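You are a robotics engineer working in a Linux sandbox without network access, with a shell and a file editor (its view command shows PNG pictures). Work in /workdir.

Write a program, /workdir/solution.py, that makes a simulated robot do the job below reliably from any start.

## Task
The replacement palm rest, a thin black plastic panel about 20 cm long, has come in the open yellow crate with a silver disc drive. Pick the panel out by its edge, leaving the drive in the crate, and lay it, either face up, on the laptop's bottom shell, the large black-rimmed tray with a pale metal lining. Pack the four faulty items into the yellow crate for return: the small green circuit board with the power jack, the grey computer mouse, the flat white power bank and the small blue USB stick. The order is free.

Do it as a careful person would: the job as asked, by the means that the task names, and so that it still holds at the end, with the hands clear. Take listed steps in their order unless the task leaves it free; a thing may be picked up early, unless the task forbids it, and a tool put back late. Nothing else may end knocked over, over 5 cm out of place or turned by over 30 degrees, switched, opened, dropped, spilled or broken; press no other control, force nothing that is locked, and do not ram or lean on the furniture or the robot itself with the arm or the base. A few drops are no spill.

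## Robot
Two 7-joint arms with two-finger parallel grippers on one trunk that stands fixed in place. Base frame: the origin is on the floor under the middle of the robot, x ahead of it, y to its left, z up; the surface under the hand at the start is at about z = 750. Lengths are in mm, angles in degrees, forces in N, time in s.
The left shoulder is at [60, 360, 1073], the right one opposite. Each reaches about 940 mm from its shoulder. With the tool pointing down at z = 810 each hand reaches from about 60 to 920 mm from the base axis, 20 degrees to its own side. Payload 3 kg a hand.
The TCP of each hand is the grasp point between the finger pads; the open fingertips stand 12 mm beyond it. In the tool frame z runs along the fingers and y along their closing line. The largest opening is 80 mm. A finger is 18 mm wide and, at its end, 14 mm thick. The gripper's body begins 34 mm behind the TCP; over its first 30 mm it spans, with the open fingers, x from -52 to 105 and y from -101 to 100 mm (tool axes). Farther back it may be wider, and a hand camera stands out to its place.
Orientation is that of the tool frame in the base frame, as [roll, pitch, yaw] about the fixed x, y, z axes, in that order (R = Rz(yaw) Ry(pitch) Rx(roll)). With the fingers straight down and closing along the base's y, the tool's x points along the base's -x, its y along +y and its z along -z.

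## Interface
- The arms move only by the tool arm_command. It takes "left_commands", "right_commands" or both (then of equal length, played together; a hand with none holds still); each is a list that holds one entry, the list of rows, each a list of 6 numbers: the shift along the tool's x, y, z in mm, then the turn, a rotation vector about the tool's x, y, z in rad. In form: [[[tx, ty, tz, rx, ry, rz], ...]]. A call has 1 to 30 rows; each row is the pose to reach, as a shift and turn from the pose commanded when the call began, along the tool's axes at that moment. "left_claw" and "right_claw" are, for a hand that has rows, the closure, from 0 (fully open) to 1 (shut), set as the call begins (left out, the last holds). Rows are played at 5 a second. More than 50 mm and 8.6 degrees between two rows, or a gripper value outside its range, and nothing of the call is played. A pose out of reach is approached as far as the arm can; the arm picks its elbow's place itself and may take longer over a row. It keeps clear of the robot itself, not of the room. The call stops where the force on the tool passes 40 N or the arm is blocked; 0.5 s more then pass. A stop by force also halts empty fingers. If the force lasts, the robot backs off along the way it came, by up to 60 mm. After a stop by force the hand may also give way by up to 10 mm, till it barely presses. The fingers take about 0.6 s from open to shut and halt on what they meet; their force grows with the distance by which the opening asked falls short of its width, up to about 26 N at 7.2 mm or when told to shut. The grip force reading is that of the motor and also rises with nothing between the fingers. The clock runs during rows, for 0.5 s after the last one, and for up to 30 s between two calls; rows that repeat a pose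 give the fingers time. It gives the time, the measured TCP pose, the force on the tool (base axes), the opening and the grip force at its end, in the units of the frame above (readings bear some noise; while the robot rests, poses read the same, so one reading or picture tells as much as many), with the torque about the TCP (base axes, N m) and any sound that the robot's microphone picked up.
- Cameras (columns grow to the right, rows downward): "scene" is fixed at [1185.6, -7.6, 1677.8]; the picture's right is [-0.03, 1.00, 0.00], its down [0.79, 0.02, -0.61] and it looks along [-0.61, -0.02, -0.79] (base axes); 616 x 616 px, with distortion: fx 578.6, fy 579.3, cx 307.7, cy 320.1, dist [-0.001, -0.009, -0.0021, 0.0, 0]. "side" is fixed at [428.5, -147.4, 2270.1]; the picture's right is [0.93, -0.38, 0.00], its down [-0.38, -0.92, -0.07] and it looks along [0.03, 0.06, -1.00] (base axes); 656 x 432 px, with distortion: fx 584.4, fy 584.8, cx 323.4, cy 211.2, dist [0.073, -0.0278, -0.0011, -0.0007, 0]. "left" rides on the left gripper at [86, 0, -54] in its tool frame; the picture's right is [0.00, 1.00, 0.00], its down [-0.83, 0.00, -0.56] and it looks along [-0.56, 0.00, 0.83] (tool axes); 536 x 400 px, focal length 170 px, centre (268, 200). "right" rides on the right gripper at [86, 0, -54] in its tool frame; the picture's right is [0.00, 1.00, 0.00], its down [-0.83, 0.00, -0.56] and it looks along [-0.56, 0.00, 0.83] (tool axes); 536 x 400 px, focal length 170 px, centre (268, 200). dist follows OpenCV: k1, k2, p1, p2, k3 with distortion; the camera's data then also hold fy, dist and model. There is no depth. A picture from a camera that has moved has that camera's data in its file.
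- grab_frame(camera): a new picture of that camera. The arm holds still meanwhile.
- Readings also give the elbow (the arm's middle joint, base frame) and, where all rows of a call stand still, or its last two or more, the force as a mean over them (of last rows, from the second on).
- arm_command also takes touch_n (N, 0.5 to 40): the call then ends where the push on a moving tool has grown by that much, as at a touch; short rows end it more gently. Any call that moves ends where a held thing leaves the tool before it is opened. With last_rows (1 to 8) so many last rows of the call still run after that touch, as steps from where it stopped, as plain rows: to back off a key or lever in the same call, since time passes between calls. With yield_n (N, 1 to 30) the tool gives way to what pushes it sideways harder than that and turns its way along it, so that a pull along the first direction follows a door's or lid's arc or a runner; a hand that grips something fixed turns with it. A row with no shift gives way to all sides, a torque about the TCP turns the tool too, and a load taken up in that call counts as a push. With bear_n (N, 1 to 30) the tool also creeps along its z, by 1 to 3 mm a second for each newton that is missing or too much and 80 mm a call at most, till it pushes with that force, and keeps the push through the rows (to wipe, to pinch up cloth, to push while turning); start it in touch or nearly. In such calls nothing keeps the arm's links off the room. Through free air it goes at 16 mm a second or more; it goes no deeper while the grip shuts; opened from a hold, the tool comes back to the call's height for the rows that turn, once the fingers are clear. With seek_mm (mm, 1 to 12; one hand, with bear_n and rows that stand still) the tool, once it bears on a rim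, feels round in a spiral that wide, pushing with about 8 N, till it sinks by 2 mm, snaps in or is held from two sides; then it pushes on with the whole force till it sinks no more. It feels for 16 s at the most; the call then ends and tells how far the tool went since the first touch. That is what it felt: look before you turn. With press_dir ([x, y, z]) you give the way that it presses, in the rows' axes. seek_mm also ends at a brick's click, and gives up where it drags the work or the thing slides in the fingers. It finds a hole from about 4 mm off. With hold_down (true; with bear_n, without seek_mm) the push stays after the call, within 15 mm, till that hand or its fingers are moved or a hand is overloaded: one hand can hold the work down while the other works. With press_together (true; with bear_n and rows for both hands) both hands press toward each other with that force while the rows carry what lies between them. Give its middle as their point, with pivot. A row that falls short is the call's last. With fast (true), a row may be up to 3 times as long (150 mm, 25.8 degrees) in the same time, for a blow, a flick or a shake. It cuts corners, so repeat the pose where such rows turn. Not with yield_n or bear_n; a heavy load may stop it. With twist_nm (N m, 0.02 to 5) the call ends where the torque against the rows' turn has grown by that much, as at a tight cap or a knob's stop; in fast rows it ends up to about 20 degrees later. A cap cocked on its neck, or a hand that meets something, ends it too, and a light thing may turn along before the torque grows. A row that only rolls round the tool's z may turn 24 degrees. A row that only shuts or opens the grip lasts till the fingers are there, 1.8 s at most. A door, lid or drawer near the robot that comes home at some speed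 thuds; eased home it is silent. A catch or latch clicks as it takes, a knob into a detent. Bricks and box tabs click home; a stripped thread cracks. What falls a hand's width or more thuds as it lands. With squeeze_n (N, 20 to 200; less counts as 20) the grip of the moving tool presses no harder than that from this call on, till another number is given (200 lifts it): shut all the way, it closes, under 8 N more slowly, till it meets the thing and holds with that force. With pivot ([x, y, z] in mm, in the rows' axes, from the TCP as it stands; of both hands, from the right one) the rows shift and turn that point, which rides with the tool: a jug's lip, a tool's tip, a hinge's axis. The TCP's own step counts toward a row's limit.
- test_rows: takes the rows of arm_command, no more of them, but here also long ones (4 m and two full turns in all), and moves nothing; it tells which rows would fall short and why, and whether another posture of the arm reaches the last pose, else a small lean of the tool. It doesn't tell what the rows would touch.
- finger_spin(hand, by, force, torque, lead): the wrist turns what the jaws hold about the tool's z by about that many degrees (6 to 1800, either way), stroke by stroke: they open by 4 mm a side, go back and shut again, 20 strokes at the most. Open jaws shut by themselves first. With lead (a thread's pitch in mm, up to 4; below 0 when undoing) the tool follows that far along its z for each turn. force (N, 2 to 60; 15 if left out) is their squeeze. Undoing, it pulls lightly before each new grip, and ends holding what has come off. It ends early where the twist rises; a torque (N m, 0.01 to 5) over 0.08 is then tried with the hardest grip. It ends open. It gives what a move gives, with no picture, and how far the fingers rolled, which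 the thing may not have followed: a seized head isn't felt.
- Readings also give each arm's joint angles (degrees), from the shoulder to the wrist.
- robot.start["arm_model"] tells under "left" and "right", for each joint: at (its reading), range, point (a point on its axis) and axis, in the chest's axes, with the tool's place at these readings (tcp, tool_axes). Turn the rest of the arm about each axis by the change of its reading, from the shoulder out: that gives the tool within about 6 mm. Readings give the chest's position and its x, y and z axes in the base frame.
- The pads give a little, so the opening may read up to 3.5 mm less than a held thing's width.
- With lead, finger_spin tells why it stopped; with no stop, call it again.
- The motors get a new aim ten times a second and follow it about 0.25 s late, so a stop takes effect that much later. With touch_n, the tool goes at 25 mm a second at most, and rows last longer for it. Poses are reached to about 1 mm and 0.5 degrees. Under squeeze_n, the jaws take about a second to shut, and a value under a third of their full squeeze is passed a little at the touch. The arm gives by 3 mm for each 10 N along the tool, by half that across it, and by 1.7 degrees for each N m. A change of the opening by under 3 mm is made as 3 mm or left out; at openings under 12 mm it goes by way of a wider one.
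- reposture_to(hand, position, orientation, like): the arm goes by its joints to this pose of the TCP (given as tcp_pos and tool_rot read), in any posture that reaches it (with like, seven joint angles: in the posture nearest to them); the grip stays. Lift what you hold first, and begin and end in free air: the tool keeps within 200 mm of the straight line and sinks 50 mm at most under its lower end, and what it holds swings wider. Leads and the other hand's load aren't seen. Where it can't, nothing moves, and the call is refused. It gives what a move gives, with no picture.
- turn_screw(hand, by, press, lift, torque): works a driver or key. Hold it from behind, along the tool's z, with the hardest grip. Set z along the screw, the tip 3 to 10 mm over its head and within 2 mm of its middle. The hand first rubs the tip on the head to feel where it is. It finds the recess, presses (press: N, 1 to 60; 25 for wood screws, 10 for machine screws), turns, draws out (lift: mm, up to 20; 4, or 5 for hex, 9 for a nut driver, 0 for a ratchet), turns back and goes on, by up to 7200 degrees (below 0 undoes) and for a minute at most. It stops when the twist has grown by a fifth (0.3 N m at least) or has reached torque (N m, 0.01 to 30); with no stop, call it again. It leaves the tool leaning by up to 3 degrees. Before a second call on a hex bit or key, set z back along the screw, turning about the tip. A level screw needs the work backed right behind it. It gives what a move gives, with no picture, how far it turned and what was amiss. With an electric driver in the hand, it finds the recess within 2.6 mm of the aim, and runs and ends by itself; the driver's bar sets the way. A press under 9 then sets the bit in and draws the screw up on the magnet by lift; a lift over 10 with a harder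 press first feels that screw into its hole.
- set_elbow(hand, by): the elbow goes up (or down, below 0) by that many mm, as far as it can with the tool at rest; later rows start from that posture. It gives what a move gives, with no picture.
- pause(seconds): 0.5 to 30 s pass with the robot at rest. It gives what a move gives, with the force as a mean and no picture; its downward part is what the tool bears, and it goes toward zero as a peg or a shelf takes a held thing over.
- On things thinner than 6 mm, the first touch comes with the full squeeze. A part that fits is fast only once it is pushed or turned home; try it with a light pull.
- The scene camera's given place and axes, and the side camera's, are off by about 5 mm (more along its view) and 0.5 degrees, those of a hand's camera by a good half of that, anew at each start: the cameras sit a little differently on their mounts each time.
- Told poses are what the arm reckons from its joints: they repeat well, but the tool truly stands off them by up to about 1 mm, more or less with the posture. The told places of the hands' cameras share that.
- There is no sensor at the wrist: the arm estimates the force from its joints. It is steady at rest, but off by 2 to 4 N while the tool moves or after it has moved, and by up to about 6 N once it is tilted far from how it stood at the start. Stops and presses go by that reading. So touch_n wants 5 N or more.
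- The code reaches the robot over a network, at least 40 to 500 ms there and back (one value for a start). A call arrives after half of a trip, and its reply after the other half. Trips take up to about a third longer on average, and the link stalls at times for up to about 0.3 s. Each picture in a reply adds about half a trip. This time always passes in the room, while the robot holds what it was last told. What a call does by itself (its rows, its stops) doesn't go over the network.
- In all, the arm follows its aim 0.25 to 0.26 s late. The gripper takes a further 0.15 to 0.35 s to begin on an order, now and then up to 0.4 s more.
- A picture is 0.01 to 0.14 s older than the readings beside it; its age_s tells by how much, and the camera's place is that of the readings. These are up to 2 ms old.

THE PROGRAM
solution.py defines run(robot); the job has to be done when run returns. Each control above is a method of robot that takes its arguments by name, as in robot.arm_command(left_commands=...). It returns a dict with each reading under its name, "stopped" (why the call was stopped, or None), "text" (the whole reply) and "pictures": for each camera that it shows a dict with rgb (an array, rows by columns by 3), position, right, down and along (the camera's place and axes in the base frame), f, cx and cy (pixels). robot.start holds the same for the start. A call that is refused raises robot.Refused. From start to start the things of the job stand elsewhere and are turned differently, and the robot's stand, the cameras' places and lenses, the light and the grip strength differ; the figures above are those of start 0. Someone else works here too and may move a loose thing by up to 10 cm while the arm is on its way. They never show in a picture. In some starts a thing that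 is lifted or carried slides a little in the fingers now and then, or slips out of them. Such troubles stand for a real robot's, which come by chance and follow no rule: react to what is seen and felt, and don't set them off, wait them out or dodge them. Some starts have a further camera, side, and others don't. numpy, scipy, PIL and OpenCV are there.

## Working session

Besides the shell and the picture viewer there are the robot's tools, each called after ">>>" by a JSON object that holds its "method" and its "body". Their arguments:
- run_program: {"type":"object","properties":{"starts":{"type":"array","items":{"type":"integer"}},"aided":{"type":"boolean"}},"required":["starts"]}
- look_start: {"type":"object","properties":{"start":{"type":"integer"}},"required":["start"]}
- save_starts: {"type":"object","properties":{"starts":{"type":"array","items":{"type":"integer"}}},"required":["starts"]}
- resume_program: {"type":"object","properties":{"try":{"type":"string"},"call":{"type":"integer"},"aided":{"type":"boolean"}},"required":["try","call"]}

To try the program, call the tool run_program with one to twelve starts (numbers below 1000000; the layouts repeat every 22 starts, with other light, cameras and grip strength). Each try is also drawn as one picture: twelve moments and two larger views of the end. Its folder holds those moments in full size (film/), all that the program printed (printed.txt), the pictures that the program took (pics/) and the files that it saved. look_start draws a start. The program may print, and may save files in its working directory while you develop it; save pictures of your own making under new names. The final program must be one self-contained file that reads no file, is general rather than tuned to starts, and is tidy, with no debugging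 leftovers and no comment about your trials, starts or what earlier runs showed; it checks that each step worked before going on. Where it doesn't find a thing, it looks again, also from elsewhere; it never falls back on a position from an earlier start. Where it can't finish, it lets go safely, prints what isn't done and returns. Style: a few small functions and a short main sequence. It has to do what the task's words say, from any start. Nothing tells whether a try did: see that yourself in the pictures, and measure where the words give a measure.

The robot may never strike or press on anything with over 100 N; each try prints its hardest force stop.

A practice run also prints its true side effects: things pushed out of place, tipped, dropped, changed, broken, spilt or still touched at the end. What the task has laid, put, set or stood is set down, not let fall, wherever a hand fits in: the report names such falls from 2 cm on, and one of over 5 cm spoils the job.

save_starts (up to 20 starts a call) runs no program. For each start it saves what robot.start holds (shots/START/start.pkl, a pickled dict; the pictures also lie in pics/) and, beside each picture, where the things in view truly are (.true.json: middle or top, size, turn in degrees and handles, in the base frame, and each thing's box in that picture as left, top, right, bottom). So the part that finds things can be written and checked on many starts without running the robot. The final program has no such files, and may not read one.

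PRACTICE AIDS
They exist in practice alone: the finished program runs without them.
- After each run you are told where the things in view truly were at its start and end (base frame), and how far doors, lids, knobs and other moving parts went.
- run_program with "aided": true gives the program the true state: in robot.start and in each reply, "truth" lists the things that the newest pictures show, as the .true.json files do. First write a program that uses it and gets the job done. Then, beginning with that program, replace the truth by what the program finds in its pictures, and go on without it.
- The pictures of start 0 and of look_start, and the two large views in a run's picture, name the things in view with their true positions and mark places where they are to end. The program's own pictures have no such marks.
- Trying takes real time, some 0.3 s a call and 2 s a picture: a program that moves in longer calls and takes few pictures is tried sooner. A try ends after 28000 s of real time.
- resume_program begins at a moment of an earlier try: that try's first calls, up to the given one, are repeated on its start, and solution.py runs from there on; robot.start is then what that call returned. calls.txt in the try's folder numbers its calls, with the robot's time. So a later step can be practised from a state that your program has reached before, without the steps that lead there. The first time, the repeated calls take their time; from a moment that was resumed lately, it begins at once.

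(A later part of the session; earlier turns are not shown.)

```bash
cd /workdir; cat src/f_panel.py src/h_main.py
```

```text
# ---------------------------------------------------------------- what is known of the bench

@dataclass
class Scene:
    """Where things were last seen: the crate, the panel and the drive on that; flat things by their shape;
    and what is in or beside the crate, as solids in its frame."""
    crate: np.ndarray = None
    panel: np.ndarray = None
    drive: np.ndarray = None
    places: dict = field(default_factory=dict)
    packed: dict = field(default_factory=dict)
    beside: list = field(default_factory=list)
    panel_taken: bool = False

    def walls(self):
        return [block(low, high, self.crate) for low, high in CRATE_WALLS + self.beside]

    def solids(self, but=None):
        return [BENCH, *self.walls(), *(shape.solid(T) for shape, T in self.places.items() if shape is not but)]

    def clutter(self):
        """The part of the bench level with the shell, where tools and parts stand about."""
        return [block([T[0, 3] - 165, -1500, TABLE], [1500, 1500, TABLE + 47]) for shape, T in self.places.items() if shape is SHELL]

    def gap(self, points):
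        """How far each point is from the crate's walls, as seen from above."""
        return np.min([norm((abs(apply(inv(T), points)) - half)[..., :2].clip(0), axis=-1) for T, half in self.walls()], 0)

    def in_crate(self, points):
        return np.all(abs(apply(inv(self.crate), points))[..., :2] < [CRATE_X, CRATE_Y], -1)

    def outside(self, points):
        return ~self.in_crate(points)

    def panel_is_laid(self):
        return abs(self.panel[2, 2]) > 0.98 and np.all(abs(offset(self.places[SHELL], self.panel)[:3]) < [62, 35, 60])


# ---------------------------------------------------------------- the panel

# A frame on each edge of the panel, x pointing out and z out of the lipped face; then the same from the plain face.
# Along the first stands a row of clips, which the drive can't slide over.
EDGES = spin(Z, 90.0 * np.arange(4)) @ shift([PANEL_X, PANEL_Y] * 2)
EDGES = np.concatenate([EDGES, EDGES @ shift(z=PANEL_THICK) @ spin(X, 180)])
# The cost of letting the drive slide off over each edge: best sideways, where its eject button meets nothing.
EDGE_COSTS = (3, 12, 0, 9)
# Across the crate, height and tilt of the panel's lower edge, as the drive is eased down the far wall to the floor.
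# Drawing back from under it, the panel nudges the near rim, so that the drive doesn't stay wedged upright in the corner.
RAMP = np.array([(59, 150, 0), (59, 120, 8), (59, 100, 14), (58, 86, 20), (54, 60, 33), (49, 35, 46), (42, 10, 56), (-30, 7, 69), (-46, 7, 80), (-46, 150, 80)])
# Between these tilts the drive begins to slide. If its eject button leads they are passed very slowly, to meet the wall gently.
SLIDING = (15, 22)
# A pose on the ramp that first shoves the foot of a drive that already stands in the crate to the far wall.
SHOVE = (50, 7, 52)
# The strips between the panel's window and its edges that the fingers can span: direction, middle and width.
STRIPS = np.array([(0, 63, -11, 51), (180, 58, 11, 61), (270, 68, 5, 66)])
PANEL_OPENING, SHELL_FLOOR, CARRY = 32, 22, 1100
SHELL_PARTS = [([-168, -118, 0], [168, 118, SHELL_FLOOR]), *(([x, -118, 0], [x + 6, 118, 35]) for x in (-168, 162)),
               *(([-168, y, 0], [168, y + 6, 35]) for y in (-118, 112))]


def ramp(crate, edge, wall, keys=RAMP, swing=0):
    """The panel's poses on the ramp; with a swing it starts out turned toward one end of the crate, to spare the arm's reach."""
    across, height, tilt = keys.T
    skew = np.interp(tilt, [0, 25], [swing, 0])
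    foot = shift(across - 1.5 * abs(skew), -swing * (edge % 2), height + 0.6 * abs(skew)) @ spin(Z, skew) @ spin(Y, tilt)
    return crate @ spin(Z, wall) @ foot @ inv(EDGES[edge])


def way_out(keys, edge):
    """The last of the ramp's poses; over the lipped edge the panel leaves corner last, to pass the drive's eject button."""
    if edge % 4 != 1:
        return [*keys]
    corner = pose([*PANEL_OUTLINE[2], 0])
    askew = shift(6) @ corner @ spin(Z, -14) @ inv(corner)
    return [*keys[:-1], shift(z=30) @ keys[-2] @ askew, keys[-1] @ askew]


def panel_routes(scene):
    """Ways to take the panel away and leave the drive: each as the panel's key poses and a cost."""
    crate, panel = scene.crate, scene.panel
    edges = inv(crate) @ panel @ EDGES
    upward = np.nonzero(edges[:, 2, 2] > 0)[0]
    if abs(panel[2, 2]) > 0.9:
        if scene.drive is None:
            return [([panel, shift(z=60) @ panel], 0)]
        routes = []
        for edge, wall, swing, lift in itertools.product(upward[upward > 0], (0, 180), (0, -18, 18), (22, 70, 120)):
            keys, lifted = ramp(crate, edge, wall, swing=swing), shift(z=lift) @ panel
            cost = 0.08 * lift + 0.03 * norm(offset(panel, keys[0])[3:]) + EDGE_COSTS[edge % 4] + 0.4 * abs(swing)
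            if clearance(path_through(keys[:-3], 20, 6), PANEL, scene.walls()).min() > 2:
                routes.append(([panel, lifted, raised(keys[0], lifted[2, 3]), *way_out(keys, edge)], cost))
        return routes
    edge = upward[edges[upward, 2, 3].argmin()]
    foot, wall = edges[edge, :3, 3], 180 * (edges[edge, 0, 0] < 0)
    if scene.in_crate(apply(crate, foot)):
        keys = RAMP[-2:].copy() if scene.drive is None else np.vstack([SHOVE, RAMP[-3:]])
        keys[:, 1] = keys[:, 1].clip(foot[2])
        return [([panel, shift(z=3) @ panel, *way_out(ramp(crate, edge, wall, keys), edge)], 0)]
    slope = -(crate @ edges[edge])[:3, 0]
    return [([panel, pose(10 * unit(slope + Z)) @ panel, pose(160 / slope[2] * slope) @ panel], 0)]


def panel_grips():
    """Pinches all round the panel's edge, as tool poses in its frame, and their costs."""
    edge, along, angle, depth, roll = combinations(range(4), np.arange(-90, 91, 15), np.arange(-60, 61, 10), [11, 20], [-90, 90])
    grips = EDGES[edge.astype(int)] @ shift(-depth, along, PANEL_THICK / 2) @ spin(Z, angle) @ spin(Y, -90) @ spin(Z, roll)
    pads = np.float32(apply(grips, [[-8, 0, -2], [8, 0, -2], [0, 0, 10]])[..., :2])
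    inside = np.array([[cv2.pointPolygonTest(np.float32(PANEL_OUTLINE), point, True) for point in pad] for pad in pads]).min(1)
    good = (inside > 3) & (clearance(grips, hand(PANEL_OPENING), PANEL) > 5)
    return grips[good], (0.06 * abs(along) + 0.08 * abs(angle) + 0.5 * (9 - inside).clip(0) + 0.3 * (depth - 11))[good]


def panel_paths(scene, grips):
    """Tool paths that come down beside the panel, pinch it and take it away, with their costs and the numbers of their grips."""
    near = scene.panel @ grips @ shift(z=-40)
    inward = np.concatenate([raised(near, HIGH)[:, None], blend(raised(near, HIGH), near, 8), blend(near, scene.panel @ grips, 3)], 1)
    load = [] if scene.drive is None else [DRIVE.solid(scene.drive)]
    way_in = clearance(inward, hand(PANEL_OPENING - 4), scene.solids() + load).min(1)
    paths, costs, holds = [], [], []
    for keys, cost in panel_routes(scene):
        outward, room = path_through(keys, 25, 8)[None] @ grips[:, None], way_in.copy()
        for poses in outward.swapaxes(0, 1)[::-1]:
            free = room > 2
            room[free] = np.minimum(room[free], clearance(poses[free], hand(PANEL_THICK), scene.solids()))
        for n in np.nonzero(room > 2)[0]:
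            paths.append(np.concatenate([inward[n], outward[n]]))
            costs.append(cost + 1.5 * (10 - min(room[n], 10)))
            holds.append(n)
    return paths, costs, holds


def lay_paths(scene, grip):
    """Tool paths that stand the panel's far edge on the shell, lower its near edge on the open lower finger
    and draw that out, ever steeper; and their costs."""
    far = (EDGES[:4, :3, 0] @ grip[:3, 2]).argmax()
    face, yaw, aside, tilt, skew = combinations([0, 4], [0, 90, 180, 270], [0, -45, 45], [30, 40], [0, -25, 25])
    depth, held = 2 * (PANEL_X, PANEL_Y)[far % 2], inv(EDGES[far + face.astype(int)]) @ grip
    foot, down = scene.places[SHELL] @ shift(aside, 0, SHELL_FLOOR) @ spin(Z, yaw) @ shift(depth / 2 - 4), -np.sign(held[:, 2, 1])
    standing, tip = foot @ spin(Y, tilt) @ held, shift(0, 40 * down, 12)
    low, out = (foot @ shift(under - depth, held[:, 1, 3].clip(-70, 70), 25) @ spin(Z, skew) @ spin(Y, 90 + pitch) @ spin(Z, -90 * down)
                for under, pitch in ((18, 55), (-22, 78)))
    way_down = np.concatenate([raised(standing, CARRY)[:, None], blend(raised(standing, CARRY), standing, 10)], 1)
    release = np.concatenate([blend(standing @ tip, low, 8), blend(low, out, 4), blend(out, shift(z=70) @ out, 2)], 1) @ inv(tip)[:, None]
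    room = np.minimum(clearance(way_down, hand(PANEL_THICK), scene.solids()).min(1), clearance(release, hand(80), scene.solids(but=SHELL)).min(1))
    costs = 0.22 * abs(aside) + 0.3 * (tilt - 30) + 2 * (yaw % 180 > 0) + 0.15 * abs(skew) + (15 - room).clip(0)
    return np.concatenate([way_down, release], 1), np.where(room > 3, costs, np.inf)


def take_panel(arms, scene):
    """Pinch the panel's edge so that it can be laid down later, and take it away from the crate and the drive; gives the arm and its grip."""
    @functools.cache
    def laying(arm, hold):
        ways = best_ways([arm], *lay_paths(scene, grips[hold]), scene.solids())
        return max(ways[0][0] - 10, 0) if ways else np.inf

    grips, grip_costs = panel_grips()
    paths, costs, holds = panel_paths(scene, grips)
    arm, n = approach(arms, paths, costs + grip_costs[holds], scene.solids(), lambda arm, n: laying(arm, holds[n]))
    path, grip, arm.way_back = paths[n], grips[holds[n]], None
    arm.grip(PANEL_OPENING)
    arm.follow([path[7]])
    if arm.feel(path[8:12:3]):
        raise Setback('something is in the way to the panel')
    if not 5 < arm.grip(0) < 16:
        raise Setback('the fingers missed the panel')
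    scene.panel_taken = True
    tilts = np.degrees(np.arcsin((path[12:] @ inv(grip))[:, 2, 1].clip(-1, 1)))
    arm.follow(path[12:], 13, np.where((SLIDING[0] < tilts) & (tilts < SLIDING[1]), 0.06, 2))
    return arm, grip


def lay_panel(arm, scene, grip):
    paths, costs = lay_paths(scene, grip)
    path = paths[approach([arm], paths, costs, scene.solids())[1]]
    arm.follow([shift(z=45) @ path[10]])
    arm.feel([shift(z=-4) @ path[10]])
    if arm.width < 5:
        raise Slip('the panel slipped out')
    arm.grip(80)
    arm.follow(path[11:], 8, 3)


def shift_paths(scene):
    """Tool paths that take the lying panel by a strip between its edge and its window and lay it on the shell, near the middle;
    with their costs and the strip's width."""
    shell, face = scene.places[SHELL], np.sign(scene.panel[2, 2])
    strip, roll, pitch, yaw, aside = combinations(range(3), [90, 270], [-15, 0, 12, 22, 32, 42], range(0, 360, 15), [0, -35, 35])
    side, out, along, widths = STRIPS[strip.astype(int)].T
    grips = shift(out, along * face, 7 * abs(np.sin(np.radians(pitch))) - 3) @ spin(Z, roll) @ DOWN @ spin(Y, pitch) @ shift(z=-12)
    starts = scene.panel @ shift(z=PANEL_THICK / 2) @ spin(Z, side) @ spin(X, 90 - 90 * face) @ grips
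    ends, near = shell @ shift(aside, 0, SHELL_FLOOR + 2) @ spin(Z, yaw) @ grips, pose(35 * face * scene.panel[:3, 2]) @ starts
    keys = [raised(near, HOVER), near, starts, shift(z=100) @ starts, shift(z=130) @ ends, shift(z=30) @ ends, ends]
    paths = np.concatenate([keys[0][:, None], *(blend(A, B, 6) for A, B in zip(keys, keys[1:]))], 1)
    room = clearance(paths[:, :-6], hand(80), scene.solids(but=SHELL) + [block(low, high, shell) for low, high in SHELL_PARTS]).min(1)
    costs = 0.3 * widths + 0.15 * abs(pitch) + 0.2 * abs(aside) + 0.6 * abs((yaw + 45) % 90 - 45) + 8 * (yaw % 180 > 0) - 3 * room.clip(None, 6)
    return paths, np.where(room > -5, costs, np.inf), widths


def shift_panel(arms, scene):
    paths, costs, widths = shift_paths(scene)
    arm, n = approach(arms, paths, costs, scene.solids())
    _, near, start, *carry, end = paths[n][::6]
    arm.follow([near])
    arm.feel([start])
    arm.way_back = paths[n][:11:-1]
    if abs(arm.grip(0) - widths[n]) > 8:
        raise Setback('the fingers missed the panel')
    arm.follow(carry, 20, 5)
    arm.feel([end])
    arm.grip(min(arm.width + 16, 80))
    arm.follow([shift(z=40) @ arm.pose, raised(arm.pose, HOVER)], 20)
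    arm.grip(80)


def prop_drive(arms, scene):
    """Where the drive leans on the panel outside the crate, push its foot in so far that the crate's wall will hold it up."""
    x, y, _ = apply(inv(scene.crate), scene.drive[:3, 3])
    wall = scene.crate @ shift(np.sign(x) * CRATE_X, y) @ spin(Z, 180 * (x > 0))
    lean = np.array([20, 15, 10])
    starts, ends = (wall @ shift(-out, 0, 7) @ DOWN @ spin(Y, -lean) @ shift(z=-12) for out in (135, 77))
    tops = raised(starts, HOVER + 50)
    scene.beside = [([np.sign(x) * CRATE_X, y - 75, 0], [np.sign(x) * (CRATE_X + 65), y + 75, CRATE_RIM - 10])]
    arm, n = approach(arms, np.concatenate([tops[:, None], blend(tops, starts, 9), blend(starts, ends, 3)], 1), 3 * (20 - lean), scene.solids())
    arm.grip(0)
    arm.follow([shift(z=25) @ starts[n]])
    arm.feel([starts[n]])
    arm.feel([ends[n]])
    arm.follow([starts[n], tops[n]], 20)
    arm.grip(80)

# ---------------------------------------------------------------- looking for things

def survey(arms, scene):
    """Look the bench over, calibrating the hand cameras on the way, and note where things seem to be."""
    views = []
    for arm in arms:
        pictures = [arm.robot.start['pictures'][arm.name]]
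        for x, y, distance, elevation, azimuth in ((450, 330, 450, 84, 0), (720, 120, 400, 62, -15), (450, 40, 420, 76, -30)):
            aim(arm, [x, arm.side * y, TABLE], distance, elevation, arm.side * azimuth)
            pictures.append(arm.picture())
        arm.mount = camera_mount(pictures)
        views += [View(picture, arm.mount) for picture in pictures[1:]]
    scene.crate, support = find_crate(views)
    if support < 4:
        raise Setback('the crate is not to be seen')
    for shape in (SHELL, *ITEMS):
        plane, span = (shift(780, 0, TABLE), (220, 250)) if shape is SHELL else (shift(480, 0, TABLE), (300, 680))
        place, score = find_shape(views, shape, plane, span, scene.outside)
        if score > 0.8 * shape.sure:
            scene.places[shape] = place
    place, score = find_shape(views, DRIVE, scene.crate, (260, 300), lambda points: scene.outside(points) & (points[..., 0] < 560))
    if score > 1.7 * DRIVE.sure:
        scene.places[DRIVE] = place


def look(arm, target, distance, elevation, azimuth, shade=1):
    """A list with the view of the target from about there, or an empty one if the arm can't get there."""
    try:
        aim(arm, target, distance, elevation, azimuth)
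        return [arm.view(shade)]
    except Setback:
        if arm.state['stopped']:
            raise
        return []


def locate_crate(arms, scene):
    """Find the crate from several sides, and from others if need be; gives the views."""
    for aside in (0, 25, -25):
        views = [view for arm in arms for distance, elevation, azimuth in ((320, 66, 10), (320, 80, -50), (340, 56, -95))
                 for view in look(arm, apply(scene.crate, 100 * Z), distance, elevation, arm.side * azimuth + aside)]
        crate, support = find_crate(views) if len(views) > 1 else (None, 0)
        if support > 8:
            scene.crate = crate
            return views
    raise Setback('the crate is not to be seen')


def check_crate(arm, scene):
    """Make sure from above that the crate is still in its place; gives the move that corrects that place."""
    crate, support = fit_crate([arm.view()], scene.crate)
    if support > 8 and np.all(abs(offset(scene.crate, crate)) < [10, 12, 1, 1, 1, 4]):
        return blend(scene.crate, crate, 2)[0] @ inv(scene.crate)
    if arm.doubt < 2:
        raise Setback('the crate has moved')
    return np.eye(4)


def upper_face(panel):
    return panel @ (shift(z=PANEL_THICK) if panel[2, 2] > 0 else spin(X, 180))


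def locate_panel(arms, scene):
    """Find the panel on, in or at the crate, and the drive on it; tells whether the panel is there."""
    views = locate_crate(arms[::-1], scene)
    panel, support = find_panel(views, scene.crate)
    if abs(panel[2, 2]) < 0.99:
        face = upper_face(panel)
        for arm in arms:
            views += look(arm, face[:3, 3], 280, 58, np.degrees(np.arctan2(-face[1, 2], -face[0, 2])) - 20 * arm.side)
        panel, support = find_panel(views, scene.crate)
    if support < 22 or gap_to_crate(scene.crate, panel[None])[0] > 22:
        return False
    place, score = find_shape(views, DRIVE, upper_face(panel), (50, 50), angles=range(0, 90, 3))
    scene.panel, scene.drive = panel, place if score > DRIVE.sure else None
    return True


def search(arms, scene, shape, spot):
    """Look at one spot of the bench for a flat thing; gives its likeliest place there, the score and its shape."""
    views = look(arms[int(spot[1] < scene.crate[1, 3])], [*spot, TABLE], 250 + shape.length / 2, 76, 0)
    limit = scene.places[SHELL][0, 3] - 30 if shape in ITEMS and SHELL in scene.places else np.inf
    if not views:
        return None, 0, shape
    return find_lying(views, shape, shift(*spot, TABLE), (200, 200), lambda points: scene.outside(points) & (points[..., 0] < limit))


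def locate(arms, scene, shape, expected, looks=9):
    """Look for a flat thing where it was or is expected, and then at ever farther spots; gives the shape it is found in, if any."""
    for lie in (shape, ON_ITS_SIDE.get(shape)):
        expected = scene.places.pop(lie, expected)
    spots = grid([420, 680], [-450, -150, 150, 450]).reshape(-1, 2)
    for spot in [expected[:2, 3], *spots[np.argsort(norm(spots - expected[:2, 3], axis=1))]][:looks]:
        place, score, lie = search(arms, scene, shape, spot)
        if score > 0.6 * shape.sure and norm(place[:2, 3] - spot) > (100 if lie is shape and score > 1.3 * shape.sure else 30):
            place, score, lie = search(arms, scene, shape, place[:2, 3])
        if score > shape.sure:
            scene.places[lie] = place
            return lie
    return None


def locate_fallen_panel(arms, scene, spot):
    """Find just how the panel lies or stands near a spot outside the crate; tells whether it is there."""
    arm = min(arms, key=lambda arm: arm.pose[2, 3])
    views = [view for elevation, azimuth in ((80, 0), (62, -55), (62, 55)) for view in look(arm, spot, 300, elevation, azimuth)]
    panel, support = find_fallen_panel(views, scene.crate, spot[:2]) if len(views) > 1 else (None, 0)
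    if support < 35 or scene.in_crate(panel[:3, 3]):
        return False
    scene.panel, scene.drive = panel, None
    return True


def locate_lying_panel(arms, scene, looks):
    """Look for the panel on the shell, then on the bench; unless it lies well, find just how it lies. Tells whether it was seen."""
    if not locate(arms, scene, PALM_REST, scene.places[SHELL], looks):
        return False
    scene.panel, scene.drive = scene.places.pop(PALM_REST), None
    return scene.panel_is_laid() or locate_fallen_panel(arms, scene, scene.panel[:3, 3])


def seek_panel(arms, scene):
    """Look for the panel wherever it may be by now, the likeliest places first; tells whether it was seen."""
    if not scene.panel_taken:
        return locate_panel(arms, scene) or locate_lying_panel(arms, scene, 9)
    halfway = (scene.crate[:3, 3] + scene.places[SHELL][:3, 3]) / 2 + 60 * Z
    return (locate_lying_panel(arms, scene, 2) or locate_panel(arms, scene)
            or locate_fallen_panel(arms, scene, halfway) or locate_lying_panel(arms, scene, 9))


def see_packed(arms, scene, shape):
    """Look into the crate for a thing, from a second side if need be, and note where it lies; tells whether it is there."""
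    arm = min(arms, key=lambda arm: arm.pose[2, 3])
    for azimuth in (np.degrees(np.arctan2(-arm.pose[1, 0], -arm.pose[0, 0])), 0):
        views = look(arm, apply(scene.crate, [0, -25, 20]), 290, 82, azimuth, CRATE_SHADE)
        finds = [find_lying(views, shape, scene.crate @ shift(z=level), (50, 100)) for level in (4, 20, 40) if views]
        place, score, lie = max(finds, key=lambda find: find[1], default=(None, 0, shape))
        if score > 0.85 * shape.sure:
            place = inv(scene.crate) @ place
            place[2, 3] = level_under(place[:3, 3], scene.packed.values())
            scene.packed[shape] = lie.solid(place)
            return True
    return False


# ---------------------------------------------------------------- the job

def fetch_panel(arms, scene):
    """Take the panel to the shell, after making the drive safe if it leans on the panel outside the crate."""
    outside, lying = scene.outside(scene.panel[:3, 3]), abs(scene.panel[2, 2]) > 0.8
    if outside and lying and scene.drive is None:
        with contextlib.suppress(NoWay):
            return shift_panel(arms, scene)
    if outside and not lying and scene.drive is not None and not scene.beside:
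        with contextlib.suppress(NoWay):
            prop_drive(arms, scene)
        if not locate_panel(arms, scene):
            raise Setback('the panel is not to be seen')
    arm, grip = take_panel(arms, scene)
    lay_panel(arm, scene, grip)


def move_panel(arms, scene):
    """Get the panel onto the shell, from wherever it is by now."""
    if SHELL not in scene.places and not locate(arms, scene, SHELL, shift(300) @ scene.crate):
        raise Setback('the shell is not to be seen')
    if not seek_panel(arms, scene):
        raise Setback('the panel is not to be seen')
    if not scene.panel_is_laid():
        fetch_panel(arms, scene)
        if not (locate_lying_panel(arms, scene, 1) and scene.panel_is_laid()):
            raise Setback('the panel is not seen lying well on the shell')


def check_drive(arms, scene):
    locate_crate([arms[int(scene.crate[1, 3] < 0)]], scene)
    if not see_packed(arms, scene, DRIVE):
        print('The drive is not seen lying in the crate; it is left where it is.')


def pack(arms, scene, shape):
    """Get a thing into the crate; it may be there already, if it has slipped out over it."""
    if arms[0].doubt:
        locate_crate([min(arms, key=lambda arm: arm.pose[2, 3])], scene)
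    if lie := locate(arms, scene, shape, scene.crate):
        try:
            arm, path = pick(arms, scene, lie)
        except NoWay:
            drag(arms, scene, lie)
            raise Setback(f'the {shape.name} had to be drawn into the open first')
        stow(arm, scene, lie, path)
    if not see_packed(arms, scene, shape):
        raise Setback(f'the {shape.name} is not seen in the crate')


def attempt(job, arms, *details):
    """Try a job several times, with ever more variety in the choice of ways; tells whether it was done."""
    doubts = [0, 1, 1, 1, 8, 16, 24]
    for _ in range(14):
        for arm in arms:
            arm.doubt = doubts[0]
        try:
            job(arms, *details)
            return True
        except Setback as setback:
            print(f'Setback: {setback}')
            doubts = doubts if isinstance(setback, Slip) else doubts[1:]
        for arm in arms:
            with contextlib.suppress(Setback):
                arm.let_go()
        if not doubts:
            break
    return False


def run(robot):
    arms, scene = [Arm(robot, 'left'), Arm(robot, 'right')], Scene()
    arms[0].other, arms[1].other = arms[::-1]
    if not attempt(survey, arms, scene):
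        print('Not done: anything, as the crate was not found.')
        return
    if not attempt(move_panel, arms, scene):
        print('Not done: laying the panel on the shell.')
    attempt(check_drive, arms, scene)
    for shape in ITEMS:
        if not attempt(pack, arms, scene, shape):
            print(f'Not done: packing the {shape.name}.')
    for arm in arms:
        with contextlib.suppress(Setback):
            arm.park()
```

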